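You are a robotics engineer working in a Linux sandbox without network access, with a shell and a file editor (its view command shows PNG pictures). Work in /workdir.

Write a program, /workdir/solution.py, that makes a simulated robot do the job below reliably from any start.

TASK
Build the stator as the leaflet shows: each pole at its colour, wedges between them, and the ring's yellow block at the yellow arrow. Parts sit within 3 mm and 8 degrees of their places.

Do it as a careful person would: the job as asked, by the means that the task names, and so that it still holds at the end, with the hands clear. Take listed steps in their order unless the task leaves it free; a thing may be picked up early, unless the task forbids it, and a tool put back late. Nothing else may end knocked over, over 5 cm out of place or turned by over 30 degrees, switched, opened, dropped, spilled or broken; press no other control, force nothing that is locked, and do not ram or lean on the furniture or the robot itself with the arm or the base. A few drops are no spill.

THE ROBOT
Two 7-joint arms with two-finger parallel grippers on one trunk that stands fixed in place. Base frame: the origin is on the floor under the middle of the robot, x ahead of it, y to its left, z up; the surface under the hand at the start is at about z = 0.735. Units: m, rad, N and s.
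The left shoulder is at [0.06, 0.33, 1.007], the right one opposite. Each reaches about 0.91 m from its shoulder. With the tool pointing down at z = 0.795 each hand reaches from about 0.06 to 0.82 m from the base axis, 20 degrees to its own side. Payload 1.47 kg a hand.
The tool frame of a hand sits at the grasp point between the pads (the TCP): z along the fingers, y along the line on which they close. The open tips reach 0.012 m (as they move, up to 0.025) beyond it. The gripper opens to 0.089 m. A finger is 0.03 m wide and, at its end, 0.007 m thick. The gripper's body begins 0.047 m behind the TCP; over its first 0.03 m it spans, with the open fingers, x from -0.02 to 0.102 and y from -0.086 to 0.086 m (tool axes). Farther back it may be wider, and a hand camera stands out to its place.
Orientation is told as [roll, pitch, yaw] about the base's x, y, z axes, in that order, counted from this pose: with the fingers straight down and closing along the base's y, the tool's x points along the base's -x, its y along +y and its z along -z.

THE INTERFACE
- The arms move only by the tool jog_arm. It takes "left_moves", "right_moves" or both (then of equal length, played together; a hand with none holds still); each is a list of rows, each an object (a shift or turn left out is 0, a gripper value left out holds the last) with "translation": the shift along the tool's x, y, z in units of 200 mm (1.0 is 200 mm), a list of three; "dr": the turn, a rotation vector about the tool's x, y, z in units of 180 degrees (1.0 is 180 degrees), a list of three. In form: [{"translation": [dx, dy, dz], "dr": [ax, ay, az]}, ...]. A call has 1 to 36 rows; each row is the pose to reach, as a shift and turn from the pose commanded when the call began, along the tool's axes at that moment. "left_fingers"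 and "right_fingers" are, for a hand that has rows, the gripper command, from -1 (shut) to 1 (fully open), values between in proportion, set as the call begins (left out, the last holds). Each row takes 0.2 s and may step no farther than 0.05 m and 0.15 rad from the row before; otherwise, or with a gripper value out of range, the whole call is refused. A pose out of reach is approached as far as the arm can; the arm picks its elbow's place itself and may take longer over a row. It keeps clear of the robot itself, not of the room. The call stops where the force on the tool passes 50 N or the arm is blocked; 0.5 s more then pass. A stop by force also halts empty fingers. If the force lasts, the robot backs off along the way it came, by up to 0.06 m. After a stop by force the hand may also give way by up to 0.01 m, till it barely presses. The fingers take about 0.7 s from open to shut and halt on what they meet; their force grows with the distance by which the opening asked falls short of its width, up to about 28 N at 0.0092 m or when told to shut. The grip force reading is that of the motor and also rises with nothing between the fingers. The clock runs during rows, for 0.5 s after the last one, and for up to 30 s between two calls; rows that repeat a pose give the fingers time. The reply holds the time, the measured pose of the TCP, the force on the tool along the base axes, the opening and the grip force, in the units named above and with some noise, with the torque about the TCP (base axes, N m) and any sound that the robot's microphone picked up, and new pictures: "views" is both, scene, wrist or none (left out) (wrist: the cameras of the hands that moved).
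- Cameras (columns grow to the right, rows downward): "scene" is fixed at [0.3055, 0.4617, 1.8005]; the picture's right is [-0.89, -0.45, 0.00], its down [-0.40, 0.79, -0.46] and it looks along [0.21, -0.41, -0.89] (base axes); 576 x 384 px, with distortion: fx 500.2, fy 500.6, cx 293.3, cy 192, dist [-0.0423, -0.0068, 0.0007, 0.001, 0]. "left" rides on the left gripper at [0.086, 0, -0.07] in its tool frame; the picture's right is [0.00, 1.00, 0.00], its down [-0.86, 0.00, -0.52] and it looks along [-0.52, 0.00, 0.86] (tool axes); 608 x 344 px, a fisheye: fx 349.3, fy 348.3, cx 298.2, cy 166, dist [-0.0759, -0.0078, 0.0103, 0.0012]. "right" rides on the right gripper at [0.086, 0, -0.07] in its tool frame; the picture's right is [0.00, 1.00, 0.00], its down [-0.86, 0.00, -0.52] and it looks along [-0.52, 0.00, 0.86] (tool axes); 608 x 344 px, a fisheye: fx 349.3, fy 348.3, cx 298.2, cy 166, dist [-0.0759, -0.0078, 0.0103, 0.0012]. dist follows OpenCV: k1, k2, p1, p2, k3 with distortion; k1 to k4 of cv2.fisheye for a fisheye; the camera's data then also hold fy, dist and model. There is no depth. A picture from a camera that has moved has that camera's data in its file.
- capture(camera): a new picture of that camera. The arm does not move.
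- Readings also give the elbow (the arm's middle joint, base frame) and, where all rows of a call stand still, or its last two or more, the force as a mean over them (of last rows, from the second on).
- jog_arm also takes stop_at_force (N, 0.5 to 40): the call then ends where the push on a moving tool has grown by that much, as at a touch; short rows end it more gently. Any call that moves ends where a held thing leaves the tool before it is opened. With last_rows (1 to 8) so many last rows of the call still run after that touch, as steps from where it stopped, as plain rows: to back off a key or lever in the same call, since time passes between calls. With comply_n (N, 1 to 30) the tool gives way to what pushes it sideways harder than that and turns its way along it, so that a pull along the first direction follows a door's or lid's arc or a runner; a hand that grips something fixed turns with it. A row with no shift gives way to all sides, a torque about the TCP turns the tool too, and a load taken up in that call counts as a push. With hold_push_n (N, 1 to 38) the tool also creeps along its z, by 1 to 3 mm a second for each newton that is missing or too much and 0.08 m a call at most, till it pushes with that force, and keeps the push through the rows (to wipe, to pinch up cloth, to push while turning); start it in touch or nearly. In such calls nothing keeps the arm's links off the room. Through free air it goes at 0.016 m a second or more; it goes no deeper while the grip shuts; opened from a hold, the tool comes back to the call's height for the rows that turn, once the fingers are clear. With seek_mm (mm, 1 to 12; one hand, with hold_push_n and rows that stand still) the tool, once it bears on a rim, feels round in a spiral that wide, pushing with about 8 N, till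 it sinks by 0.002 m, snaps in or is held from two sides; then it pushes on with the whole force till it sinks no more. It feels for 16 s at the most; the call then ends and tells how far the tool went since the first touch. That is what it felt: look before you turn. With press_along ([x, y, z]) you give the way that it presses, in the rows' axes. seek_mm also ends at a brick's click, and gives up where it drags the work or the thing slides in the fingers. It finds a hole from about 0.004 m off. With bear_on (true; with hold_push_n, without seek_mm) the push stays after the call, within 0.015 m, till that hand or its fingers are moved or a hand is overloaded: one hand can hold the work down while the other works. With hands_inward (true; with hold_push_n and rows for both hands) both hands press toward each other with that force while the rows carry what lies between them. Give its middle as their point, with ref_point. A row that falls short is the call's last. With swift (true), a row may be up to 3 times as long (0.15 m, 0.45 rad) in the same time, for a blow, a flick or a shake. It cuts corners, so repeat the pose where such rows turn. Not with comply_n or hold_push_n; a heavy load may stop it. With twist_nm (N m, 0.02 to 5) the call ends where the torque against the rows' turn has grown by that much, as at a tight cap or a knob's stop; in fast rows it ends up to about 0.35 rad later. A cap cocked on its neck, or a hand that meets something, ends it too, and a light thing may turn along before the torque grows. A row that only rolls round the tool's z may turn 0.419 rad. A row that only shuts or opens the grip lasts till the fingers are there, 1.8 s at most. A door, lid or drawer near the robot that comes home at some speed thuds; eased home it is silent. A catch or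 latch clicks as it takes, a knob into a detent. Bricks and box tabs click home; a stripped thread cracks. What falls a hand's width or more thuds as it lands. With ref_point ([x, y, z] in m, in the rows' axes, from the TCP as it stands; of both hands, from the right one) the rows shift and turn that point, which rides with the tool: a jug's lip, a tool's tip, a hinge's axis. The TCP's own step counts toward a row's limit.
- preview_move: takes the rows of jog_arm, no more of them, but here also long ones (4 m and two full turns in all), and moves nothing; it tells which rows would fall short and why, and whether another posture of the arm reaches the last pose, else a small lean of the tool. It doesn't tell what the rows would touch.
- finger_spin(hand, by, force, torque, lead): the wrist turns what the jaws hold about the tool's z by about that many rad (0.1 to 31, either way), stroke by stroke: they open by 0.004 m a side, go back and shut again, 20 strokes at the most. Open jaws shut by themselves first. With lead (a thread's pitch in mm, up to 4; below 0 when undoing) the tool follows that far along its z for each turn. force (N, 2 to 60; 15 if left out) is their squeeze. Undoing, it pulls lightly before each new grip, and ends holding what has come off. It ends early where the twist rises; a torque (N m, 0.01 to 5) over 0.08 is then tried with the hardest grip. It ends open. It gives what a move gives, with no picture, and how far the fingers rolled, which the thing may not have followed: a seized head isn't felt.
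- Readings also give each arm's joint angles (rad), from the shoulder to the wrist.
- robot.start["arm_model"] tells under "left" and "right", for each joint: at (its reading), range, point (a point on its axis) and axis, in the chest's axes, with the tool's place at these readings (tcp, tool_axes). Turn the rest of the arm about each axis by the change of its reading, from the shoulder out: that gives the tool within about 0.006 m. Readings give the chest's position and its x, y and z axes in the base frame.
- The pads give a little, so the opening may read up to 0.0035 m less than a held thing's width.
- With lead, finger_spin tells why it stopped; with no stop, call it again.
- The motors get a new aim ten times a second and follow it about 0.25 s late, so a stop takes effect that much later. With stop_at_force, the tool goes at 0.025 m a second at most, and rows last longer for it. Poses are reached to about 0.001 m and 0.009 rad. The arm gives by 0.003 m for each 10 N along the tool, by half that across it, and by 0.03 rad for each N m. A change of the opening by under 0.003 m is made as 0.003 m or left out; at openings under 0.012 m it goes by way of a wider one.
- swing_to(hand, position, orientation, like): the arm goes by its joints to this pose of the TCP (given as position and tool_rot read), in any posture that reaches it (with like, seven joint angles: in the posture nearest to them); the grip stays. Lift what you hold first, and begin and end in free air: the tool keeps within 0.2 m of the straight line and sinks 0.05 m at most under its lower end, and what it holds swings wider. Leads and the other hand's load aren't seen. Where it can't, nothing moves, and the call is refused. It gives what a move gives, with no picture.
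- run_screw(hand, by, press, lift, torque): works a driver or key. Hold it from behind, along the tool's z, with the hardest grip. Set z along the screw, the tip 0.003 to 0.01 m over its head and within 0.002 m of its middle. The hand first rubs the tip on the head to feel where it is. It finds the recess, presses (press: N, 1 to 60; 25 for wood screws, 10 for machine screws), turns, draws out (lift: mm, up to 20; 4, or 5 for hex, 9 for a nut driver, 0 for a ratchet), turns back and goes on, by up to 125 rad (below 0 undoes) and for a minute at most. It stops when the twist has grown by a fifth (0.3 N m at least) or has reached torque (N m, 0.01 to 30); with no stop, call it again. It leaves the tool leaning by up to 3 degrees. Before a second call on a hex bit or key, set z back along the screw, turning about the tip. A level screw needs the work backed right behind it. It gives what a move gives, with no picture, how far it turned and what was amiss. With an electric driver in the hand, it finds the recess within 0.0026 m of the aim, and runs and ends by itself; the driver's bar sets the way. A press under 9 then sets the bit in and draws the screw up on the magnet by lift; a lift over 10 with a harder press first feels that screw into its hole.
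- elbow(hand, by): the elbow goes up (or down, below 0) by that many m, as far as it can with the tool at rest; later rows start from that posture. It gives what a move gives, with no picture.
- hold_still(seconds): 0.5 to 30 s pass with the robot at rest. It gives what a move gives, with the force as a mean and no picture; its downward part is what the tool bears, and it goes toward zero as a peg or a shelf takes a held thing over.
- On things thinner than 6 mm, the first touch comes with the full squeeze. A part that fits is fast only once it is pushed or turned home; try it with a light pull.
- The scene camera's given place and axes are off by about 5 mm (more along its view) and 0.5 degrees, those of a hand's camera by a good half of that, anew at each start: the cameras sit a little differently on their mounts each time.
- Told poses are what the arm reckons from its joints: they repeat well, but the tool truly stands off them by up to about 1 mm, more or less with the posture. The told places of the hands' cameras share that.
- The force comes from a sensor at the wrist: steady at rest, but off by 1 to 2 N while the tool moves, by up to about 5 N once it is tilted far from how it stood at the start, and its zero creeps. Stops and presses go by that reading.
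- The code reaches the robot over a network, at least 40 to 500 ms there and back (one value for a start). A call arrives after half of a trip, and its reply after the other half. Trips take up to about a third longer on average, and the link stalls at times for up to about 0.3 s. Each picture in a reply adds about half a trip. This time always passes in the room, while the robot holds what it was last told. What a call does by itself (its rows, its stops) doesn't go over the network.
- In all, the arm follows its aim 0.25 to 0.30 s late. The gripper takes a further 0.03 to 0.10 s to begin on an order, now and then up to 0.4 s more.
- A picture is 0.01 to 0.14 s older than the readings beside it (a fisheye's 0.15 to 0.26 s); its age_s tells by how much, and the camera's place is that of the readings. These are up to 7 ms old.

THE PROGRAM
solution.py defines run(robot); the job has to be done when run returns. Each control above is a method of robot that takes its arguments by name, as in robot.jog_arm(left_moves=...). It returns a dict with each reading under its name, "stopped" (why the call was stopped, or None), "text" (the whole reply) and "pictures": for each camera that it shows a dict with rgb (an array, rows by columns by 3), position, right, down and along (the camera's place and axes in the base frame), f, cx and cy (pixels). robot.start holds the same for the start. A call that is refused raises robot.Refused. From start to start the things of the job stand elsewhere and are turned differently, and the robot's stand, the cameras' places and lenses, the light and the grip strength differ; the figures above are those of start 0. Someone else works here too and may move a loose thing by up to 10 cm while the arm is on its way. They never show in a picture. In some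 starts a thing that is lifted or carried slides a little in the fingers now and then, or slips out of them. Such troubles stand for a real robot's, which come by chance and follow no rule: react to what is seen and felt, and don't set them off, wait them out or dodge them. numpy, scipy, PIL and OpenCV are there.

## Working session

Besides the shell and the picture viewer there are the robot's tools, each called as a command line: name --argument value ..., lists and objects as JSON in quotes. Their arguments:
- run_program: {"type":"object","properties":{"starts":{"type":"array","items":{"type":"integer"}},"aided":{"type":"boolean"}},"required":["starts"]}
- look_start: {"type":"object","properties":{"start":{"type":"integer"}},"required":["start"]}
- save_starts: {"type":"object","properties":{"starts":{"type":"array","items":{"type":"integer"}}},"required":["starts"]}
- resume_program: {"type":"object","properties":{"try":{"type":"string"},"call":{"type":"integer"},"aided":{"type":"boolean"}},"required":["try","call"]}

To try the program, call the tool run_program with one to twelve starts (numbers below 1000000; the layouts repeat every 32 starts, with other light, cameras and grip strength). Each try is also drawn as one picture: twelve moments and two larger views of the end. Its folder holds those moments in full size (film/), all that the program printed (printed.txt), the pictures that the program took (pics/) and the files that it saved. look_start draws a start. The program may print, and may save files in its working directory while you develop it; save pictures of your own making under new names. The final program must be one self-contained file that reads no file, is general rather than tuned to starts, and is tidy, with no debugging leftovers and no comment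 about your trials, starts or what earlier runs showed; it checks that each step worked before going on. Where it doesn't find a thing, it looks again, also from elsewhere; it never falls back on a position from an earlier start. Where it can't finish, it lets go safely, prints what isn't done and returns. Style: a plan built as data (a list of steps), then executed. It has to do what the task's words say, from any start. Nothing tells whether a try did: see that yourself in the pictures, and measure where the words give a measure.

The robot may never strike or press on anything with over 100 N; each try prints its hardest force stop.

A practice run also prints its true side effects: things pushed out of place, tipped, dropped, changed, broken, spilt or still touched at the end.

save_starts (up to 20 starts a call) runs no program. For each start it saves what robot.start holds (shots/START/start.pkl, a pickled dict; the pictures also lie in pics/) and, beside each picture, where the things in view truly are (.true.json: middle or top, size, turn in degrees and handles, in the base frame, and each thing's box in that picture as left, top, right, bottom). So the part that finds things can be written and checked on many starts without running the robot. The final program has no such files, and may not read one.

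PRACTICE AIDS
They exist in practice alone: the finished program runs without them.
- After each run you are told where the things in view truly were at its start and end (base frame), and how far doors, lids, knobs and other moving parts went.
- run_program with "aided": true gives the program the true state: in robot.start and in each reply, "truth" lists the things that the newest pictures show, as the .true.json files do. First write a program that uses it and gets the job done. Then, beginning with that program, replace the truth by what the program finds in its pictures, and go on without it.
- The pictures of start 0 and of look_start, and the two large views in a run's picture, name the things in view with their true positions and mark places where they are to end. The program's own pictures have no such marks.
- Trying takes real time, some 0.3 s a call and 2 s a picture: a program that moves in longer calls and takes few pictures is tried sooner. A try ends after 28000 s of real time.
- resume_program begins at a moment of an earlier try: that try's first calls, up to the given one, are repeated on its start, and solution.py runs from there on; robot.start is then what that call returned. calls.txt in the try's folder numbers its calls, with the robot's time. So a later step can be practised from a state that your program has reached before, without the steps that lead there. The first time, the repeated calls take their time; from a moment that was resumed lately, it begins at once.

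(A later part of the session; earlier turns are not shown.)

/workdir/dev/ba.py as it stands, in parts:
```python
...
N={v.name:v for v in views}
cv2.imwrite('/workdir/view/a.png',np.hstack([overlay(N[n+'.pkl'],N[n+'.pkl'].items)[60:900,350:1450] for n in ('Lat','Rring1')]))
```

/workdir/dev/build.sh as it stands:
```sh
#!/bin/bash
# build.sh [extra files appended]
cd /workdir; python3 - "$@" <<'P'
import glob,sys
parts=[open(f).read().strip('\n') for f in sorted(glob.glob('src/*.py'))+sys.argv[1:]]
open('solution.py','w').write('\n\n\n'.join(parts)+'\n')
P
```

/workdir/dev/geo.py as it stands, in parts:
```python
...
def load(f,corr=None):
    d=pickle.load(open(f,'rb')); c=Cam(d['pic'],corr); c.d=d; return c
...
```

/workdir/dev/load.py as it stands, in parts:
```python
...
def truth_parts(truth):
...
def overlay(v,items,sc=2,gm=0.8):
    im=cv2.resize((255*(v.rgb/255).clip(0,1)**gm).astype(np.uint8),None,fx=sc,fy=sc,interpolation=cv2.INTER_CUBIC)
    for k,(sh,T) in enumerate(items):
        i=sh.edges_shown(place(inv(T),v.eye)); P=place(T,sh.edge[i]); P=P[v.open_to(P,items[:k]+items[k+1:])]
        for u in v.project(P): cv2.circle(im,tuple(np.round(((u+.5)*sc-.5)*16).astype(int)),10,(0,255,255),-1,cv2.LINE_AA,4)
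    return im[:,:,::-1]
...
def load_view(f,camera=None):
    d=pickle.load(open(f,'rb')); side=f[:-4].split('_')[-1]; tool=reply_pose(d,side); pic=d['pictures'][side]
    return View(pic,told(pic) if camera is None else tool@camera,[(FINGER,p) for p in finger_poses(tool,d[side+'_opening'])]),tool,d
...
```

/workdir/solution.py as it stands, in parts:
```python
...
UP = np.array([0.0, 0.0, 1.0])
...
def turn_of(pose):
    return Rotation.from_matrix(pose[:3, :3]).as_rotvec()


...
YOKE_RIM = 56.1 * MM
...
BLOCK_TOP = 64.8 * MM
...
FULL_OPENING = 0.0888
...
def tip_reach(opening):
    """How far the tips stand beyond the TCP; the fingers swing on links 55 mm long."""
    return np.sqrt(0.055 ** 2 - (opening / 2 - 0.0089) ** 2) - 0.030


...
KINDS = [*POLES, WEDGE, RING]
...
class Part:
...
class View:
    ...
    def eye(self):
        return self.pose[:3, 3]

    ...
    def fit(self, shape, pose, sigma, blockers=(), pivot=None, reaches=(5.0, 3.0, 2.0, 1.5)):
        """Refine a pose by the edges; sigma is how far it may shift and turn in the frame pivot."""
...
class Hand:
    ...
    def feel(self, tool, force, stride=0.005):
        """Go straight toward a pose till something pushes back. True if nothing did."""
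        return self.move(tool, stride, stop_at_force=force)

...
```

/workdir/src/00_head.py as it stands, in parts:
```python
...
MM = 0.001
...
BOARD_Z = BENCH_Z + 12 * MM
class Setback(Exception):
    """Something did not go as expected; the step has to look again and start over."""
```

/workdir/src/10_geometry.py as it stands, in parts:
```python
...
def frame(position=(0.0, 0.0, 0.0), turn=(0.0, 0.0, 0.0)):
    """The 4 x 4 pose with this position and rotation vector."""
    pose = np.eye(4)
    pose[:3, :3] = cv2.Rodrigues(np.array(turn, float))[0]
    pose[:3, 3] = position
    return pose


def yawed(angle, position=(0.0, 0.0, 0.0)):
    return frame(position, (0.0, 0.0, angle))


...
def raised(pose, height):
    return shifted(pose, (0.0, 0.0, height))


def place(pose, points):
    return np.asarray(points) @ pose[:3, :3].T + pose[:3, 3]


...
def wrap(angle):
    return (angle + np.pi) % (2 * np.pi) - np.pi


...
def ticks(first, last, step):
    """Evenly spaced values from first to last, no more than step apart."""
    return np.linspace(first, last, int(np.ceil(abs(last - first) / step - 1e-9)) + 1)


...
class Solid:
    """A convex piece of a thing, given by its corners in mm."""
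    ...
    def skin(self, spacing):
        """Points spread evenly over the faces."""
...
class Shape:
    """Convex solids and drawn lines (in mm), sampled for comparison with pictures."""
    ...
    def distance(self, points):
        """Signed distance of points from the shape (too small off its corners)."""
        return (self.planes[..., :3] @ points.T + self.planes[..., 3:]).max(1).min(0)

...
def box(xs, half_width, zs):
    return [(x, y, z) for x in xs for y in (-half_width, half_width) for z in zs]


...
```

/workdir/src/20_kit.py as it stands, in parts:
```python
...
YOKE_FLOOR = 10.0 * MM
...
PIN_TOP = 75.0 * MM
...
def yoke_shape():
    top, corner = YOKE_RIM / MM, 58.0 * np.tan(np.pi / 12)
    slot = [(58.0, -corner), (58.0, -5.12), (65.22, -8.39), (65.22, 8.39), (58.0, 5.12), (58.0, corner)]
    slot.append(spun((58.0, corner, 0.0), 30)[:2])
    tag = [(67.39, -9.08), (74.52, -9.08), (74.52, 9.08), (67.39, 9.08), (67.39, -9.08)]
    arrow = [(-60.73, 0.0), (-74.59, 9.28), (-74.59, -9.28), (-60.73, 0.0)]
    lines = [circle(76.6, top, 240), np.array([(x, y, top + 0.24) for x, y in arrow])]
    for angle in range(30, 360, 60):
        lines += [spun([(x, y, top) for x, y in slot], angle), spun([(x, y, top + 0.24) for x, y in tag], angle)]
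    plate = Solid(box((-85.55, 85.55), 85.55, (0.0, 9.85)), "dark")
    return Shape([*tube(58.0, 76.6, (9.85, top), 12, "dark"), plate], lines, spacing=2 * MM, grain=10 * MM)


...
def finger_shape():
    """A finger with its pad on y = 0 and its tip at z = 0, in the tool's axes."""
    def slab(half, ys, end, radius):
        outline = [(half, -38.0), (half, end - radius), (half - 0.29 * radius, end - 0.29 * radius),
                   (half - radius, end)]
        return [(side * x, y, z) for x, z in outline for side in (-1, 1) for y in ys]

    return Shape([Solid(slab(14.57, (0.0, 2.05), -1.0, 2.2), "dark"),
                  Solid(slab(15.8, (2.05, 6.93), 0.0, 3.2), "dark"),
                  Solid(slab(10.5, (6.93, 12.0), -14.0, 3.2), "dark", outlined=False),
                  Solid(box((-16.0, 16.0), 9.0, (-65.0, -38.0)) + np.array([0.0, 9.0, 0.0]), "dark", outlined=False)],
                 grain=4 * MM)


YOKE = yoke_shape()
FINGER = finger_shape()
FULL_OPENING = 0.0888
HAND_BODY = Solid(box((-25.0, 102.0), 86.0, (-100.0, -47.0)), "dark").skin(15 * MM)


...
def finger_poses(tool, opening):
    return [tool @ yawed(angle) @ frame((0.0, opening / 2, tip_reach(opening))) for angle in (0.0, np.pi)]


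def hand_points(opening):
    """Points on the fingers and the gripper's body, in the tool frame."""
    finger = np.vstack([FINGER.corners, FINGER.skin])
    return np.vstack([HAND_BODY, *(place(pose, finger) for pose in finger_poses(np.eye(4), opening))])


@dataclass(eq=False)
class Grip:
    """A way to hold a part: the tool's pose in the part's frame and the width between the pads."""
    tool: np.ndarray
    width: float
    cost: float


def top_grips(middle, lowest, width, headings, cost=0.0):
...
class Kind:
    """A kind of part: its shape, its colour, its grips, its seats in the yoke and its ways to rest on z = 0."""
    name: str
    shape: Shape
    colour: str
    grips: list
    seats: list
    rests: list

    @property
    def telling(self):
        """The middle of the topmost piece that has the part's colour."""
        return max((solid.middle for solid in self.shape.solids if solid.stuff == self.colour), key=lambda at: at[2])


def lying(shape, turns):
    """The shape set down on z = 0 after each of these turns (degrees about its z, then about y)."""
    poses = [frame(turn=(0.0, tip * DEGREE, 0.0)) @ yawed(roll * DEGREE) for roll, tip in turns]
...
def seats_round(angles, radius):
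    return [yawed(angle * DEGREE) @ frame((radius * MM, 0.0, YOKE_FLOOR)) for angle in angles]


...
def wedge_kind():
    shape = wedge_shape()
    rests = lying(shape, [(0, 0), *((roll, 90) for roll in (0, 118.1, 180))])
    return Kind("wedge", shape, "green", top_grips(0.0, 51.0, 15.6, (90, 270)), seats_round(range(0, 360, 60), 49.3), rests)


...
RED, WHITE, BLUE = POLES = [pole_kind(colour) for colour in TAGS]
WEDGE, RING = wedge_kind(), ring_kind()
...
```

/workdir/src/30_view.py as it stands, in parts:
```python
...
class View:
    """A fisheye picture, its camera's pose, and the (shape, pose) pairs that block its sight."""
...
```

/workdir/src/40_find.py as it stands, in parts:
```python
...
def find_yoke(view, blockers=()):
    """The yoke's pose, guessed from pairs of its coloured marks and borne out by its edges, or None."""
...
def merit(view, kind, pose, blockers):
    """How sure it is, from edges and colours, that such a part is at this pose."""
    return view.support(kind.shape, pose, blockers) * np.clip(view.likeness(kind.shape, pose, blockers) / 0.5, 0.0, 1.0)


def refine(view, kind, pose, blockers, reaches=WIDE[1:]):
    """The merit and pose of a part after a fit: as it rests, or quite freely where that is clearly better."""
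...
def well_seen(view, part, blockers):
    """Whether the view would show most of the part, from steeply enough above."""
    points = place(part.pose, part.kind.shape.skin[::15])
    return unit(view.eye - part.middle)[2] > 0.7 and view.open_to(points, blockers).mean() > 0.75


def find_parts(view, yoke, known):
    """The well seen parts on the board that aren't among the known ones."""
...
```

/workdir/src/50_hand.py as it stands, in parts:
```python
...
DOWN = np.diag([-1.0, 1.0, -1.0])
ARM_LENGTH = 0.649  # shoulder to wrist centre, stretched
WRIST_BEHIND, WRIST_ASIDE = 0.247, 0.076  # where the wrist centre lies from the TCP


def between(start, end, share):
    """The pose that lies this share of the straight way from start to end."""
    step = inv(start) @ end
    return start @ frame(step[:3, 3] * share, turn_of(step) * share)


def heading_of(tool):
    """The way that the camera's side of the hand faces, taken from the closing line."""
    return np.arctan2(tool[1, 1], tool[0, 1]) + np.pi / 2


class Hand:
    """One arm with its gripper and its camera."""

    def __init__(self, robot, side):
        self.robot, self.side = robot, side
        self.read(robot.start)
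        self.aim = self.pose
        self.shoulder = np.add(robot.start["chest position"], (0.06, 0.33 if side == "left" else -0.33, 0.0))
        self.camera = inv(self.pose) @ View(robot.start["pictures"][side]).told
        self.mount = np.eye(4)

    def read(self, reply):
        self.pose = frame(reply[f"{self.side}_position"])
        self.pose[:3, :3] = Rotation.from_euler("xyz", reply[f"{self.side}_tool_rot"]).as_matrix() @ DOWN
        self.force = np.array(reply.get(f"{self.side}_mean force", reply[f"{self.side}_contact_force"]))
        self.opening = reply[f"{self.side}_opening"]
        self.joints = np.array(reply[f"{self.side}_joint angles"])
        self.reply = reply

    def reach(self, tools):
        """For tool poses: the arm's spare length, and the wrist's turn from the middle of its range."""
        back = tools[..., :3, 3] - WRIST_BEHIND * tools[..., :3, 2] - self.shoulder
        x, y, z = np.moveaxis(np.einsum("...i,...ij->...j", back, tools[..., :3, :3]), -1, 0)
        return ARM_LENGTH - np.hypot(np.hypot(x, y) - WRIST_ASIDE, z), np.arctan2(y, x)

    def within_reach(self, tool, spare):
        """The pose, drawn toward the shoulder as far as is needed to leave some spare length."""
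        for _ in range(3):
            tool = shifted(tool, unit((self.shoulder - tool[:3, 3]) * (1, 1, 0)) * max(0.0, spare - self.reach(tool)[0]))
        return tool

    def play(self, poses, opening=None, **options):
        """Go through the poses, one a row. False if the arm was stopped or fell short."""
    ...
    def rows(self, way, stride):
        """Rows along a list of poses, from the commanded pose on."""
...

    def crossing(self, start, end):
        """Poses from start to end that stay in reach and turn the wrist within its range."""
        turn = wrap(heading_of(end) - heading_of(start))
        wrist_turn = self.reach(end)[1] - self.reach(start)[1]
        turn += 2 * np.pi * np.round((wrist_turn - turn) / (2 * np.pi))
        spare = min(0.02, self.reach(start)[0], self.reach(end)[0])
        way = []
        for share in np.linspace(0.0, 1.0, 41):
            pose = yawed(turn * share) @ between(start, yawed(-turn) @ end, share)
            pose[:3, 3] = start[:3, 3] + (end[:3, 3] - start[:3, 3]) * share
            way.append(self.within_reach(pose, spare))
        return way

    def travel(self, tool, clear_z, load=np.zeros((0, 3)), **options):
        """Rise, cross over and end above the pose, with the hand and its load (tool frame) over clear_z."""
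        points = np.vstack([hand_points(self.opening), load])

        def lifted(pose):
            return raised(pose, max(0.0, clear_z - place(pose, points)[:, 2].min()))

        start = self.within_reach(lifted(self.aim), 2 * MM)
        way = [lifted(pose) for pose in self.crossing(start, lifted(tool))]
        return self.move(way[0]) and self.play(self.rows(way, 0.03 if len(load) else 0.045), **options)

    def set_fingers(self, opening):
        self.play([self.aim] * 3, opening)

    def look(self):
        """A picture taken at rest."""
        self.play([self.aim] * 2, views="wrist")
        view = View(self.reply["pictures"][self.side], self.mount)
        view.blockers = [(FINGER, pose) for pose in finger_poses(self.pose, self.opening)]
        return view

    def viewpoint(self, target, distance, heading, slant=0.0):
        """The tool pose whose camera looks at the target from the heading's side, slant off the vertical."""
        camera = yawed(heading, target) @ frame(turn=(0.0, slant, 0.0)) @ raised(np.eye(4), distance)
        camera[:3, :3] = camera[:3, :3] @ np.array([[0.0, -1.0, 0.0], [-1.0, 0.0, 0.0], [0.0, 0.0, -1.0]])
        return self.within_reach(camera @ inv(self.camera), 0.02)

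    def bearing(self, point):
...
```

```bash
cd /workdir; python3 - <<'P'
s=open('src/50_hand.py').read()
a=s.index('class Hand:'); b=s.index('    def read(')
s=s[:a]+'''class Hand:
    """One arm with its gripper and its camera."""

    def __init__(self, robot, side):
        self.robot, self.side = robot, side
        self.outward = 1.0 if side == "left" else -1.0
        self.shoulder = np.add(robot.start["chest position"], (0.06, 0.33 * self.outward, 0.0))
        self.read(robot.start)
        self.aim = self.pose
        picture = robot.start["pictures"][side]
        axes = Rotation.from_matrix(np.array([picture["right"], picture["down"], picture["along"]], float).T)
        self.camera = inv(self.pose) @ frame(picture["position"], axes.as_rotvec())
        self.calibrated = False
        self.load = None  # the part in the fingers
        self.held = None  # its pose in the tool frame

'''+s[b:]
a=s.index('    def crossing'); 
s=s[:a]+'''    def crossing(self, start, end):
        """Poses from start to end that stay in reach and turn the wrist within its range."""
        wrist = self.outward * self.joints[6]
        wrist_turn = self.reach(end)[1] - wrist - wrap(self.reach(start)[1] - wrist)
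        turn = wrist_turn + wrap(heading_of(end) - heading_of(start) - wrist_turn)
        spare = min(0.02, self.reach(start)[0], self.reach(end)[0])
        way = []
        for share in np.linspace(0.0, 1.0, 41):
            pose = yawed(turn * share) @ between(start, yawed(-turn) @ end, share)
            pose[:3, 3] = start[:3, 3] + (end[:3, 3] - start[:3, 3]) * share
            way.append(self.within_reach(pose, spare))
        return way

    def above(self, tool, z):
        """The pose, raised so that the hand and its load are over the level z."""
        points = hand_corners(self.opening)
        if self.load:
            points = np.vstack([points, place(self.held, self.load.kind.shape.corners)])
        return raised(tool, max(0.0, z - place(tool, points)[:, 2].min()))

    def carry(self, tool):
        """Rise, cross over everything on the board, and end above the pose."""
        start = self.within_reach(self.above(self.aim, CLEAR_Z), 2 * MM)
        way = [self.above(pose, CLEAR_Z) for pose in self.crossing(start, self.above(tool, CLEAR_Z))]
        if not (self.move(way[0], 0.02) and self.play(self.rows(way, 0.03))):
            raise Setback(f"the {self.side} hand didn't get there ({self.reply['stopped'] or 'out of reach'})")

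    def swing(self, tool):
        """Bring the empty hand to a pose, or above it, and the arm into an easy posture."""
        tool = self.within_reach(self.above(tool, CLEAR_Z + SWING_SINK), 0.015)
        self.move(self.within_reach(self.above(self.aim, CLEAR_Z + SWING_SINK), 0.015))
        like = [-self.outward * self.bearing(tool[:3, 3]), 0.5, 0.0, 1.5, 0.0, 1.1, self.outward * self.reach(tool)[1]]
        angles = Rotation.from_matrix(tool[:3, :3] @ DOWN).as_euler("xyz")
        try:
            self.read(self.robot.swing_to(hand=self.side, position=tool[:3, 3].tolist(), orientation=angles.tolist(),
                                          like=[float(angle) for angle in like]))
            self.aim = self.pose if self.reply["stopped"] else tool
        except self.robot.Refused:
            self.carry(tool)

    def set_fingers(self, opening):
        self.play([self.aim] * 3, opening)

    def look(self):
        """A view taken at rest."""
        self.play([self.aim], views="wrist")
        fingers = [(FINGER, pose) for pose in finger_poses(self.pose, self.opening)]
        return View(self.reply["pictures"][self.side], self.pose @ self.camera, fingers)

    def viewpoint(self, target, distance, heading, slant=0.0):
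        """The tool pose whose camera looks at the target from the heading's side, slant off the vertical."""
        camera = yawed(heading, target) @ frame(turn=(0.0, slant, 0.0)) @ raised(np.eye(4), distance)
        camera[:3, :3] = camera[:3, :3] @ np.array([[0.0, -1.0, 0.0], [-1.0, 0.0, 0.0], [0.0, 0.0, -1.0]])
        return self.within_reach(camera @ inv(self.camera), 0.02)

    def look_at(self, target, distance, turn=0.0):
        """A view from straight above the target, with the wrist turned from the middle of its range."""
        self.swing(self.viewpoint(target, distance, self.bearing(target) + turn))
        return self.look()

    def park(self):
        self.swing(self.viewpoint(self.shoulder + (0.39, 0.17 * self.outward, -0.25), 0.38, 0.3 * self.outward, 0.3))

    def bearing(self, point):
        """The direction from the shoulder to a point."""
        return np.arctan2(point[1] - self.shoulder[1], point[0] - self.shoulder[0])
'''
s=s.replace("WRIST_BEHIND, WRIST_ASIDE = 0.247, 0.076  # where the wrist centre lies from the TCP\n","""WRIST_BEHIND, WRIST_ASIDE = 0.247, 0.076  # where the wrist centre lies from the TCP
CLEAR_Z = BOARD_Z + YOKE_FLOOR + PIN_TOP + 10 * MM
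SWING_SINK = 0.05
""")
open('src/50_hand.py','w').write(s)

s=open('src/20_kit.py').read()
s=s.replace('''HAND_BODY = Solid(box((-25.0, 102.0), 86.0, (-100.0, -47.0)), "dark").skin(15 * MM)
''','''GRIPPER = Shape([Solid(box((-20.0, 102.0), 86.0, (-100.0, -47.0)), "dark"),
                 Solid(box((-50.0, 102.0), 60.0, (-300.0, -77.0)), "dark")], spacing=0.1, grain=0.1)
''')
a=s.index('def hand_points'); b=s.index('@dataclass(eq=False)\nclass Grip')
s=s[:a]+'''def hand_pieces(tool, opening):
    return [(GRIPPER, tool), *((FINGER, pose) for pose in finger_poses(tool, opening))]


def hand_corners(opening):
    """The corners of the fingers and the gripper's body, in the tool frame."""
    return np.vstack([place(pose, shape.corners) for shape, pose in hand_pieces(np.eye(4), opening)])


'''+s[b:]
s=s.replace("    seats: list\n    rests: list\n","    seats: list\n    rests: list\n    release: float = 0.0  # how far above its seat the fingers have to let go\n")
s=s.replace("seats_round(range(0, 360, 60), 49.3), rests)","seats_round(range(0, 360, 60), 49.3), rests, 16.5 * MM)")
s=s.replace('''    @property
    def middle(self):
        return place(self.pose, self.kind.shape.middle)
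''','''    @property
    def middle(self):
        return place(self.pose, self.kind.shape.middle)

    @property
    def body(self):
        return self.kind.shape, self.pose
''')
s=s.replace("grain=10 * MM","grain=4 * MM")
open('src/20_kit.py','w').write(s)
P
cat > src/60_route.py <<'P'
# ---------------------------------------------------------------- choosing hands and grips

JAW_MARGINS = (6 * MM, 3.5 * MM)  # gaps between pad and part with which the fingers come down, if there is room
RELEASE_MARGIN = 2 * MM
DETOUR = 6.0  # the cost of setting a part down on the way


@dataclass
class Move:
    """One pick and place: to the seat with this index, or, without one, to a spot on the board."""
    cost: float
    part: Part
    hand: Hand
    grip: Grip
    target: np.ndarray
    seat: int | None = None


class Room:
    """What the hands have to keep clear of."""

    def __init__(self, yoke, parts):
        self.yoke = yoke
        self.points = np.vstack([place(pose, shape.skin) for shape, pose in [(YOKE, yoke), *(p.body for p in parts)]])

    def admits(self, tool, opening):
        """Whether the hand can stand at this pose."""
        for shape, pose in hand_pieces(tool, opening):
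            margin = 1 * MM if shape is FINGER else 5 * MM
            corners = place(pose, shape.corners)
            near = np.all((self.points > corners.min(0) - margin) & (self.points < corners.max(0) + margin), axis=1)
            if corners[:, 2].min() < self.yoke[2, 3] + margin or np.any(
                    shape.distance(place(inv(pose), self.points[near])) < margin):
                return False
        return True

    def opening_for(self, pose, grip):
        """The opening with which the fingers can come down on a part at this pose, or None."""
        return next((opening for opening in grip.width + 2 * np.array(JAW_MARGINS)
                     if self.admits(pose @ grip.tool, opening)), None)

    def free_spots(self):
        """Places on the board with room for a part and the fingers round it."""
        grid = [(x, y, 0.0) for x in ticks(-0.12, 0.12, 0.04) for y in ticks(-0.36, 0.36, 0.04)]
        return [spot for spot in place(self.yoke, grid) if norm(self.points[:, :2] - spot[:2], axis=1).min() > 0.045]


def strain(hands, kind, poses):
    """The cost of holding a part at each pose with each hand and grip, and of lifting it clear from there."""
    tools = np.array(poses)[:, None] @ np.array([grip.tool for grip in kind.grips])
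    lifted = tools.copy()
    lifted[..., 2, 3] += np.array([CLEAR_Z - place(pose, kind.shape.corners)[:, 2].min() for pose in poses])[:, None]
    costs = []
    for hand in hands:
        spare, wrist = hand.reach(lifted)
        wrist = np.maximum(abs(wrist), abs(hand.reach(tools)[1]))
        cost = (np.maximum(0.0, 0.05 - spare) / 0.025) ** 2 + 2 * np.maximum(0.0, wrist - 2.0) ** 2 - spare
        costs.append(np.where((spare > 5 * MM) & (wrist < 2.7) & (tools[..., 2, 2] < -0.4), cost + 0.5, np.inf))
    return np.stack(costs, axis=1) + np.array([grip.cost for grip in kind.grips]) / 2


def best_move(hands, room, part, seat):
    """The cheapest first move that brings the part to the seat, directly or by way of a free spot, or None."""
    kind = part.kind
    goal = room.yoke @ raised(kind.seats[seat], kind.release)
    pick, put = strain(hands, kind, [part.pose, goal])
    for index, grip in enumerate(kind.grips):
        if np.isfinite(pick[:, index]).any() and room.opening_for(part.pose, grip) is None:
            pick[:, index] = np.inf
        if np.isfinite(put[:, index]).any() and not (
                grip.seating and room.admits(goal @ grip.tool, grip.width + 2 * RELEASE_MARGIN)):
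            put[:, index] = np.inf
    hand, grip = np.unravel_index((pick + put).argmin(), pick.shape)
    best = Move((pick + put).min(), part, hands[hand], kind.grips[grip], goal, seat)
    if best.cost > DETOUR:
        stops = [yawed(yaw, spot) for spot in room.free_spots() for yaw in np.radians(range(0, 360, 30))]
        there = strain(hands, kind, stops)
        total = pick + there + (there + put).min(axis=(1, 2))[:, None, None] + DETOUR
        for index in np.argsort(total, axis=None)[:200]:
            stop, hand, grip = np.unravel_index(index, total.shape)
            move = Move(total[stop, hand, grip], part, hands[hand], kind.grips[grip], stops[stop])
            if move.cost < best.cost and room.admits(move.target @ move.grip.tool, move.grip.width + 2 * JAW_MARGINS[0]):
                best = move
    return best if np.isfinite(best.cost) else None


def next_move(hands, yoke, parts, kind):
    """Share out the loose parts of a kind among its free seats, and give the move to begin with, or None."""
    loose = [part for part in parts if part.kind is kind and part.seat is None]
    seats = sorted(set(range(len(kind.seats))) - {part.seat for part in parts if part.kind is kind})
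    rooms = [Room(yoke, [other for other in parts if other is not part]) for part in loose]
    moves = [[best_move(hands, room, part, seat) for seat in seats] for part, room in zip(loose, rooms)]
    costs = np.array([[move.cost if move else 1e3 for move in row] for row in moves]).reshape(len(loose), len(seats))
    chosen = [moves[row][column] for row, column in zip(*linear_sum_assignment(costs)) if moves[row][column]]
    return min(chosen, key=lambda move: move.cost + (move.hand is not hands[0]), default=None)
P
sed -i 's/^    width: float\n    cost: float//' src/20_kit.py
python3 - <<'P'
s=open('/workdir/src/20_kit.py').read()
s=s.replace("    width: float\n    cost: float\n","    width: float\n    cost: float\n    seating: bool = True  # whether it serves to put the part into the yoke\n")
open('/workdir/src/20_kit.py','w').write(s)
P
cat > dev/t5.py <<'P'
exec(open('/workdir/dev/load.py').read())
import json,sys
for s in map(int,sys.argv[1:] or range(32)):
    class R: start=pickle.load(open(f'shots/{s}/start.pkl','rb'))
    things={}
    for f in glob.glob(f'shots/{s}/pics/*.true.json'):
        for t in json.load(open(f))['things']: things[t['name'],tuple(t['centre'])]=t
    yoke,parts=truth_parts(things.values())
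    if len(parts)<13: print(s,'only',len(parts))
    hands=[Hand(R,x) for x in('left','right')]; out=[]; t=time.time()
    for kind in [RED,RED,WHITE,WHITE,BLUE,BLUE]+[WEDGE]*6+[RING]:
        for k in range(3):
            m=next_move(hands,yoke,parts,kind)
            if m is None: out.append('NONE'); break
            hands.sort(key=lambda h:h is not m.hand)
            sp=min(m.hand.reach(raised(p@m.grip.tool,CLEAR_Z-p[2,3]))[0] for p in (m.part.pose,m.target))
            out.append(f"{m.hand.side[0]}{np.degrees(np.arccos(-m.grip.tool[2,2])):.0f}"+(f"({sp/MM:.0f})" if sp<.025 else '')+('*' if m.seat is None else ''))
            m.part.seat=m.seat; m.part.pose=m.target if m.seat is None else yoke@kind.seats[m.seat]
            if m.seat is not None: break
    print(s,yoke[:2,3].round(2),' '.join(out),round(time.time()-t))
P
python3 dev/t5.py
```

```text
0 [0.6  0.05] l0 l10 l0 l0 l10 l0 l0 l0 l0 r0 r0 r0 r0 5
1 [0.65 0.  ] l0 l20 l10 l20 l10 l20 l20 r0 r0 r20 r20 r30 r0 5
2 [ 0.6  -0.05] l0 l10 l10 l10 l10 r10 r0 r0 r0 r0 r0 r0 r0 5
3 [ 0.6  -0.05] l0 r10 l0 l10 l10 l20 r0 r0 r0 r0 r0 r0 r0 5
4 [ 0.65 -0.05] l10 l30 l10 l30 l10 l20 r0 r0 r0 r0 r20 r20 r0 5
5 [ 0.6 -0.1] r0 r30 l10 l20 l10 r10 r0 r0 r0 r0 r0 r0 r0 5
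6 [ 0.7 -0.1] r20 l40 l30 l20* r10 r30 l20 r0 r0 r20 r20 r20 r40(23) r0 5
7 [0.65 0.1 ] l0 l10 l0 l20 l10 l10 l0 l0 l0 l20 r20 r20 r10 5
8 [0.6 0. ] l0 l10 l0 l10 l10 l0 l0 r0 r0 r0 r0 r20 r0 6
9 [0.65 0.1 ] l10 l10 l0 l10 l10 l20 l0 l0 l0 l20 r20 r20 r10 5
10 [0.6 0. ] l10 l10 l0 l10 l10 l10 l0 r0 r0 r0 r0 r20 r0 6
11 [0.65 0.1 ] l0 l10 l0 l20 l10 l20 l0 l0 l0 l20 r20 r20 r10 5
12 [0.6 0. ] l0 l10 l10 l0 l10 l0 l0 r0 r0 r0 r0 r20 r0 6
13 [0.65 0.1 ] l0 l10 l0 l20 l10 l20 l0 l0 l0 l20 r20 r20 r10 5
14 [0.6 0. ] l0 l10 l10 l10 l10 l10 l0 r0 r0 r0 r0 r20 r0 6
15 [0.65 0.  ] l10 l20 l10 l20 l10 l0* l20 l20 r0 r0 r20 r20 r30 r0 6Traceback (most recent call last):
  File "/workdir/dev/t5.py", line 13, in <module>
    m=next_move(hands,yoke,parts,kind)
  File "/workdir/src/60_route.py", line 91, in next_move
    rooms = [Room(yoke, [other for other in parts if other is not part]) for part in loose]
             ~~~~^^^^^^^^^^^^^^^^^^^^^^^^^^^^^^^^^^^^^^^^^^^^^^^^^^^^^^^
  File "/workdir/src/60_route.py", line 24, in __init__
    self.points = np.vstack([place(pose, shape.skin) for shape, pose in [(YOKE, yoke), *(p.body for p in parts)]])
                             ~~~~~^^^^^^^^^^^^^^^^^^
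  File "/workdir/src/10_geometry.py", line 24, in place
    return np.asarray(points) @ pose[:3, :3].T + pose[:3, 3]
                                ~~~~^^^^^^^^
TypeError: 'NoneType' object is not subscriptable
```

```bash
cd /workdir; sed -i "s/    if len(parts)<13: print(s,'only',len(parts))/    if len(parts)<13: print(s,'only',len(parts))\n    if yoke is None: yoke=frame([p for p in parts if p.kind is RING][0].pose[:3,3]-(0.07,-0.215,0.01))/" dev/t5.py; python3 dev/t5.py $(seq 16 31)
```

```text
16 [ 0.7  -0.05] l20 l40(22) l20 l30 l10 l0* l30 l30 r0 r0 r20 r20 r40(17) r10 5
17 [0.6 0. ] l10 l10 l0 l10 l10 l10 l0 r0 r0 r0 r0 r20 r0 5
18 [ 0.7  -0.05] l30 r20 l30 l30(5) l10 l30 l30 r0 r0 r20 r20 r40(17) r10 5
19 [0.65 0.  ] l0 l20 l20 l10 l10 l0* l20 l20 r0 r0 r20 r20 r30 r0 5
20 [0.65 0.  ] l10 l20 l20 l10 l10 l0* l20 l20 r0 r0 r20 r20 r30 r0 5
21 [ 0.6  -0.05] l0 l10 l0 l10 l10 r10 r0 r0 r0 r0 r0 r0 r0 5
22 [0.65 0.1 ] l0 l20 l0 l20 l10 l10 l0 l0 l0 l20 r20 r20 r10 5
23 [ 0.65 -0.1 ] r0 r40 l20 l40 l10 r0(11) r0 r0 r0 r0 r20 r20 r0 5
24 [0.6 0. ] l0 l10 l0 l10 l10 l10 l0 r0 r0 r0 r0 r20 r0 5
25 [0.65 0.05] l0 l10 l10 l10 l10 l20(10) l0 l20 l20 r0 r0 r20 r0 5
26 [0.6 0. ] l0 l10 l0 l10 l10 l0 l0 r0 r0 r0 r0 r20 r0 5
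27 [ 0.6  -0.05] l0 l10 l0 l10 l10 l10 r0 r0 r0 r0 r0 r0 r0 5
28 [ 0.65 -0.05] l10 l30 l10 l30 l10 l20 r0 r0 r0 r0 r20 r20 r0 5
29 [ 0.7  -0.05] l30 r20 l20 l30 l10 l30 l30 r0 r0 r20 r20 r40(17) r10 5
30 [ 0.7  -0.05] r10 l40(22) l20 l30(5) l10 l0* l30 l30 r0 r0 r20 r20 r40(17) r10 5
31 [0.6 0. ] l10 l0 l0 l10 l10 l10 l0 r0 r0 r0 r0 r20 r0 5
```

```bash
cd /workdir; sed -i 's|0.05 - spare) / 0.025) \*\* 2|0.05 - spare) / 0.017) ** 2|' src/60_route.py
cat > src/70_work.py <<'P'
# ---------------------------------------------------------------- working

IN_GRIP = np.array([3 * MM, 0.6 * MM, 3 * MM, 0.012, 0.12, 0.012])  # how freely a held part may move in a fit
IN_SEAT = np.array([1 * MM, 1 * MM, 4 * MM, 0.02, 0.02, 0.03])
LOOKOUTS = [(0.62, 0.05), (0.5, 0.3), (0.5, -0.15), (0.75, 0.25), (0.35, 0.1)]  # for the left hand; mirrored for the right


class Builder:
    """The robot's two hands and what it knows of the kit."""

    def __init__(self, robot):
        self.hands = [Hand(robot, side) for side in ("left", "right")]  # the one at work comes first
        self.yoke = None
        self.parts = []

    @property
    def hand(self):
        return self.hands[0]

    def blockers(self, but=None):
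        return [(YOKE, self.yoke), *(part.body for part in self.parts if part is not but)]

    def switch_to(self, hand):
        """Give the room over the board to this hand."""
        if hand is not self.hand:
            self.hand.park()
            self.hands.reverse()
        if not hand.calibrated:
            self.calibrate()

    # ---- keeping track

    def search_yoke(self):
        self.hands[1].park()
        for _ in self.hands:
            for x, y in LOOKOUTS:
                self.yoke = find_yoke(self.hand.look_at(np.array([x, y * self.hand.outward, BOARD_Z]), 0.4))
                if self.yoke is not None:
                    return
            self.hand.park()
            self.hands.reverse()
        raise Setback("the yoke isn't to be seen")

    def calibrate(self):
        """Measure the working hand's camera, and with it the yoke."""
        hand, views, yokes = self.hand, [], []
        for turn in (-1.0, 0.0, 1.0, 0.5, -0.5):
            view = hand.look_at(self.yoke[:3, 3] + 0.03 * UP, 0.22, turn)
            yoke = find_yoke(view, [part.body for part in self.parts])
            if yoke is not None:
                views.append(view)
                yokes.append(yoke)
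            if len(views) == 3:
                hand.camera, self.yoke = calibrate(views, yokes, hand.camera)
                hand.calibrated = True
                return
        raise Setback(f"the {hand.side} camera doesn't get a good view of the yoke")

    def take_stock(self, view):
        """Update the loose parts from a view: refine those it shows, forget those gone, add new ones."""
        for part in [part for part in self.parts if part.seat is None]:
            blockers = self.blockers(but=part)
            if well_seen(view, part, blockers):
                sureness, part.pose = refine(view, part.kind, part.pose, blockers)
                if sureness < SURE:
                    self.parts.remove(part)
        self.parts += find_parts(view, self.yoke, self.parts)

    def missing(self):
        return [kind for kind in KINDS if sum(part.kind is kind for part in self.parts) != len(kind.seats)]

    def survey(self):
        """Look over both halves of the board, and on from other places while the count of parts is wrong."""
        stations = [(-0.03, 0.19, 0.33), (-0.03, -0.19, 0.33), (0.0, 0.0, 0.3)]
        stations += [(x, y, 0.25) for y in (-0.12, -0.3, 0.12, 0.3) for x in (-0.08, 0.08)]
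        for count, (x, y, height) in enumerate(stations):
            if count >= 2 and not self.missing():
                return
            spot = place(self.yoke, (x, y, 0.0))
            if norm((spot - self.hand.shoulder)[:2]) > 0.72:
                self.switch_to(self.hands[1])
            self.take_stock(self.hand.look_at(spot, height))

    # ---- picking up and setting down

    def pick(self, move):
        hand, part, grip = move.hand, move.part, move.grip
        self.switch_to(hand)
        hand.swing(part.pose @ grip.tool)
        hand.set_fingers(FULL_OPENING)
        expected = part.pose
        self.take_stock(hand.look())
        if part not in self.parts or norm((inv(expected) @ part.pose)[:3, 3]) > 15 * MM:
            raise Setback(f"the {part.kind.name} is no longer where it was")
        opening = Room(self.yoke, [other for other in self.parts if other is not part]).opening_for(part.pose, grip)
        if opening is None:
            raise Setback(f"there is no room for the fingers at the {part.kind.name}")
        tool = part.pose @ grip.tool
        hand.set_fingers(opening)
        hand.carry(tool)
        if not (hand.move(raised(tool, 25 * MM), 0.02) and hand.feel(tool, 4.0)):
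            raise Setback(f"the fingers met something on their way to the {part.kind.name}")
        hand.set_fingers(0.0)
        self.parts.remove(part)
        if abs(hand.opening - grip.width) > 3 * MM:
            raise Setback(f"the fingers missed the {part.kind.name}")
        hand.load, hand.held = part, inv(hand.pose) @ part.pose
        centred = frame((0.0, -(hand.held @ grip.tool)[1, 3], 0.0), turn_of(inv(hand.held @ grip.tool)) * (1, 0, 1))
        hand.held = centred @ hand.held

    def measure(self):
        """Look at the part in the fingers; gives the yoke's pose as the same picture shows it."""
        hand, kind = self.hand, self.hand.load.kind
        view = hand.look()
        pad = hand.pose @ frame((0.0, 0.0, tip_reach(hand.opening) - 5 * MM))
        pose = view.fit(kind.shape, hand.pose @ hand.held, IN_GRIP, (), pad, WIDE)
        sureness = merit(view, kind, pose, ())
        if sureness < 0.3:
            raise Setback(f"the {kind.name} isn't in the fingers as it should be")
        hand.held = inv(hand.pose) @ pose
        yoke = view.fit(YOKE, self.yoke, YOKE_PLAY, [*self.blockers()[1:], (kind.shape, pose)], raised(self.yoke, YOKE_RIM))
        return yoke

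    def let_go(self):
        hand = self.hand
        hand.set_fingers(hand.opening + 2 * RELEASE_MARGIN + 2 * MM)
        part, hand.load = hand.load, None
        hand.move(hand.above(hand.aim, CLEAR_Z), 0.015)
        return part

    def set_down(self, target):
        hand = self.hand
        hand.carry(target @ inv(hand.held))
        self.measure()
        hand.move(raised(target, 10 * MM) @ inv(hand.held), 0.02)
        hand.feel(raised(target, -3 * MM) @ inv(hand.held), 2.0, 0.003)
        pose = hand.pose @ hand.held
        self.parts.append(Part(self.let_go().kind, pose))

    # ---- seating

    def insert(self, seat):
        hand, kind = self.hand, self.hand.load.kind
        goal = self.yoke @ kind.seats[seat]

        def tool(height, outward=0.0, sideways=0.0):
            return goal @ frame((outward, sideways, height)) @ inv(hand.held)

        def at():
            return (inv(goal) @ hand.pose @ hand.held)[:3, 3]

        def note(what):
            rel = inv(goal) @ hand.pose @ hand.held
            LOG(what, rel[:3, 3] / MM, turn_of(rel) * 1000, "aim", (inv(goal) @ hand.aim @ hand.held)[:3, 3] / MM, "F", goal[:3, :3].T @ hand.force, hand.reply["stopped"])

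        hand.carry(tool(0.0))
        goal = self.measure() @ kind.seats[seat]
        note("high")
        mouth = {WEDGE: BLOCK_TOP, RING: PIN_TOP - BLOCK_TOP}.get(kind, YOKE_RIM - YOKE_FLOOR)
        hand.feel(tool(mouth + 3 * MM, -1 * MM * (kind in POLES)), 4.0)
        note("low0")
        goal = self.measure() @ kind.seats[seat]
        note("low")
        if kind in POLES:
            hand.feel(tool(mouth - 5.5 * MM, -1 * MM), 4.0)
            note("in")
            hand.move(tool(mouth - 5.5 * MM, 1 * MM))
            note("out")
            hand.feel(tool(mouth - 15 * MM, 1 * MM), 5.0, 0.003)
            note("slot")
            if at()[2] > mouth - 12 * MM:
                raise Setback("rim")
        hand.feel(tool(kind.release - 2 * MM * (kind.release == 0)), 6.0)
        note("down")
        if at()[2] > kind.release + 2 * MM:
            raise Setback("stuck")
        part = self.let_go()
        part.pose, part.seat = self.yoke @ kind.seats[seat], seat
        self.parts.append(part)
        self.check(part)

    def check(self, part):
        view = self.hand.look()
        yoke = view.fit(YOKE, self.yoke, YOKE_PLAY, self.blockers()[1:], raised(self.yoke, YOKE_RIM))
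        goal = yoke @ part.kind.seats[part.seat]
        pose = view.fit(part.kind.shape, goal, IN_SEAT, self.blockers(but=part))
        LOG("check", (inv(goal) @ pose)[:3, 3] / MM, turn_of(inv(goal) @ pose) * 1000, merit(view, part.kind, pose, self.blockers(but=part)))

    def seat_one(self, kind):
        while True:
            move = next_move(self.hands, self.yoke, self.parts, kind)
            LOG("==", kind.name, move.hand.side, move.seat, round(move.cost, 1), move.hand.reply["clock"])
            try:
                self.pick(move)
            except Setback as setback:
                LOG(setback)
                self.survey()
                continue
            if move.seat is None:
                self.set_down(move.target)
            else:
                return self.insert(move.seat)


def run(robot):
    builder = Builder(robot)
    builder.search_yoke()
    builder.calibrate()
    builder.survey()
    for kind in [RED, RED, WHITE, WHITE, BLUE, BLUE, *[WEDGE] * 6, RING]:
        builder.seat_one(kind)
    builder.hand.park()
P
cat > dev/debug.py <<'P'
import pickle, time as _time
np.set_printoptions(precision=1, suppress=True, linewidth=200)
_log = open("log.txt", "w")
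def LOG(*a):
    print(*[round(float(x), 2) if isinstance(x, (float, np.floating)) else x for x in a], file=_log, flush=True)
_look = Hand.look
_n = [0]
def look(self):
    view = _look(self)
    _n[0] += 1
    d = {k: v for k, v in self.reply.items() if k != "text"}
    d.update(camera=self.camera, held=self.held if self.load else None, kind=self.load.kind.name if self.load else None)
    if _b: d.update(yoke=_b[0].yoke, parts=[(p.kind.name, p.pose, p.seat) for p in _b[0].parts])
    pickle.dump(d, open(f"v{_n[0]:03d}_{self.side}.pkl", "wb"))
    LOG(f"  [v{_n[0]:03d}] t={self.reply['clock']}")
    return view
Hand.look = look
_b = []
_init = Builder.__init__
def init(self, robot):
    _init(self, robot); _b.append(self)
Builder.__init__ = init
_read = Hand.read
def read(self, reply):
    _read(self, reply)
    if reply.get("stopped") and "push" not in str(reply["stopped"]): LOG("  stopped:", reply["stopped"], reply["clock"])
    for k in reply:
        if "sound" in k or "heard" in k: LOG("  ", k, reply[k], reply["clock"])
Hand.read = read
_merit = merit
_measure = Builder.measure
def measure(self):
    h = self.hand; before = h.held
    y = _measure(self)
    pad = frame((0, 0, 0.02)); ch = inv(pad) @ h.held @ inv(before) @ pad
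    dy = inv(raised(self.yoke, YOKE_RIM)) @ raised(y, YOKE_RIM)
    LOG("  held moved", ch[:3, 3] / MM, turn_of(ch) * 1000, "yoke", dy[:3, 3] / MM, turn_of(dy) * 1000, "w", h.opening * 1000)
    return y
Builder.measure = measure
P
dev/build.sh dev/debug.py; python3 -c "exec(open('solution.py').read())"; rm -f log.txt
```

```text
(no output)
```

run_program --starts '[0]'

```text
start 0: the program crashed; ended at 75 s after 40 calls; force stops 0; side effects: st pole0 is still touched; picture: runs/008_start0/film.png
truly, at the start (base frame, m): red wound pole middle [0.518, 0.215, 0.784], turned -90.0 degrees; green slot wedge middle [0.487, -0.1, 0.78], turned -90.0 degrees; white wound pole middle [0.607, 0.292, 0.784], turned 0.0 degrees; green slot wedge middle [0.487, -0.162, 0.78], turned -90.0 degrees; blue wound pole middle [0.515, 0.29, 0.784], turned 90.0 degrees; green slot wedge middle [0.487, -0.224, 0.78], turned -90.0 degrees; red wound pole middle [0.698, 0.215, 0.784], turned -90.0 degrees; green slot wedge middle [0.552, -0.1, 0.78], turned -90.0 degrees; white wound pole middle [0.698, 0.307, 0.784], turned -157.0 degrees; green slot wedge middle [0.552, -0.162, 0.78], turned -90.0 degrees; blue wound pole middle [0.622, 0.22, 0.784], turned 143.0 degrees; green slot wedge middle [0.552, -0.224, 0.78], turned -90.0 degrees; connection ring middle [0.672, -0.165, 0.767], turned -90.0 degrees; stator yoke middle [0.602, 0.05, 0.775], turned -90.0 degrees; stator kit board middle [0.602, 0.05, 0.757], turned -90.0 degrees
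truly, at the end (base frame, m): red wound pole middle [0.561, 0.026, 0.796], turned 120.0 degrees; green slot wedge middle [0.487, -0.1, 0.78], turned -90.0 degrees; white wound pole middle [0.607, 0.292, 0.784], turned 0.0 degrees; green slot wedge middle [0.487, -0.162, 0.78], turned -90.0 degrees; blue wound pole middle [0.515, 0.29, 0.784], turned 90.0 degrees; green slot wedge middle [0.487, -0.224, 0.78], turned -90.0 degrees; red wound pole middle [0.698, 0.215, 0.784], turned -90.0 degrees; green slot wedge middle [0.552, -0.1, 0.78], turned -90.0 degrees; white wound pole middle [0.698, 0.307, 0.784], turned -157.0 degrees; green slot wedge middle [0.552, -0.162, 0.78], turned -90.0 degrees; blue wound pole middle [0.622, 0.22, 0.784], turned 143.0 degrees; green slot wedge middle [0.552, -0.224, 0.78], turned -90.0 degrees; connection ring middle [0.672, -0.165, 0.767], turned -90.0 degrees; stator yoke middle [0.602, 0.05, 0.775], turned -90.0 degrees; stator kit board middle [0.602, 0.05, 0.757], turned -90.0 degrees; stator leaflet middle [0.902, 0.09, 0.868], turned -90.0 degrees
Traceback (most recent call last):
  File "solution.py", line 1150, in run
    builder.seat_one(kind)
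    ~~~~~~~~~~~~~~~~^^^^^^
  File "solution.py", line 1141, in seat_one
    return self.insert(move.seat)
           ~~~~~~~~~~~^^^^^^^^^^^
  File "solution.py", line 1115, in insert
    raise Setback("stuck")
<run_path>.Setback: stuck
```

```bash
cd /workdir; cat runs/008_start0/log.txt; cat runs/008_start0/calls.txt | cut -c1-150 | tail -22; cat > dev/show.py <<'P'
exec(open('/workdir/dev/load.py').read())
import sys
def load(run,n):
    f=glob.glob(f'/workdir/runs/{run}/v{int(n):03d}_*.pkl')[0]; d=pickle.load(open(f,'rb'))
    v,tool,d=load_view(f,d['camera']); K={k.name:k for k in KINDS}
    parts=[Part(K[a],b,c) for a,b,c in d.get('parts',[])]
    return v,tool,d,parts,(K[d['kind']] if d['kind'] else None)
if __name__=='__main__':
    run=sys.argv[1]; sc=float(sys.argv[2]); ims=[]
    for n in sys.argv[3:]:
        raw=n.endswith('r'); v,tool,d,parts,kind=load(run,n.rstrip('r'))
        items=[p.body for p in parts]
        if kind:
            pose=v.fit(kind.shape,tool@d['held'],IN_GRIP,(),tool@frame((0,0,.02)),WIDE); items.append((kind.shape,pose))
        if d.get('yoke') is not None: items.append((YOKE,v.fit(YOKE,d['yoke'],YOKE_PLAY,items,raised(d['yoke'],YOKE_RIM))))
        im=np.ascontiguousarray(overlay(v,[] if raw else items,sc=sc)); cv2.putText(im,n,(5,20),0,.7,(0,255,255),2); ims.append(im)
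    c=max(1,int(1900//ims[0].shape[1])); c=min(c,len(ims))
    while len(ims)%c: ims.append(ims[0]*0)
    cv2.imwrite('/workdir/view/a.png',np.vstack([np.hstack(ims[i:i+c]) for i in range(0,len(ims),c)]))
P
python3 dev/show.py 008_start0 1.5 7 8 9 9r
```

```text
  [v001] t=10.1
  [v002] t=15.1
  [v003] t=20.4
  [v004] t=25.2
  [v005] t=29.9
  [v006] t=38.8
== red pole left 1 0.7 38.8
  [v007] t=46.5
  [v008] t=65.0
  held moved [ 0.2 -0.1 -1.4] [-1.4  6.4 -2.9] yoke [0.1 0.1 0.2] [-0.3  1.8  0.1] w 18.1
high [ 1.1 -0.5 85.8] [-2.  -5.6  4.9] aim [ 1.  -0.1 86.2] F [-0.   0.1 -1.4] None
low0 [-0.5 -0.7 48.3] [-2.   1.4  4.9] aim [-1.  -0.  49.1] F [-0.1  0.1 -1.3] None
  [v009] t=68.7
  held moved [ 0.4  0.  -0.4] [-1.1 -4.8 -1.5] yoke [ 0.2 -0.1  0.3] [-1.2  0.8 -0.2] w 18.1
low [-0.7 -0.3 49.3] [-2.4  5.9  6.6] aim [-0.9 -0.2 49.4] F [-0.   0.1 -1.4] None
in [-1.  -0.2 40.7] [-4.4 -3.1 -2.4] aim [-1.  -0.  40.6] F [-0.1 -0.1 -1.4] None
out [ 0.8 -0.1 40.1] [-2.4 -1.1 -2.4] aim [ 1.  -0.  40.6] F [-0.   0.  -1.4] None
slot [ 0.7 -0.1 30.8] [-4.4 -1.1 -2.4] aim [ 1.  -0.  31.1] F [-0.1 -0.  -1.6] None
  stopped: stopped in row 7 (left hand): the force on the tool changed by as much as was asked; the commanded pose now lies on the row's line, as far along as the tool got 75.0
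down [ 0.2 -0.3  3.3] [-4.4 -3.1 -2.4] aim [ 0.2 -0.   3.3] F [ 0.2 -0.1  0.1] stopped in row 7 (left hand): the force on the tool changed by as much as was asked; the commanded pose now lies on the row's line, as far along as the tool got
19 37.8 s swing_to
20 38.8 s jog_arm
21 42.5 s jog_arm
22 44.1 s swing_to
23 45.5 s jog_arm
24 46.5 s jog_arm
25 49.8 s jog_arm
26 50.8 s jog_arm
27 52.0 s jog_arm
28 53.0 s jog_arm
29 54.8 s jog_arm
30 56.4 s jog_arm
31 58.2 s jog_arm
32 63.0 s jog_arm
33 64.0 s jog_arm
34 65.0 s jog_arm
35 67.7 s jog_arm
36 68.7 s jog_arm
37 70.0 s jog_arm
38 71.0 s jog_arm
39 72.6 s jog_arm
40 75.0 s jog_arm
```

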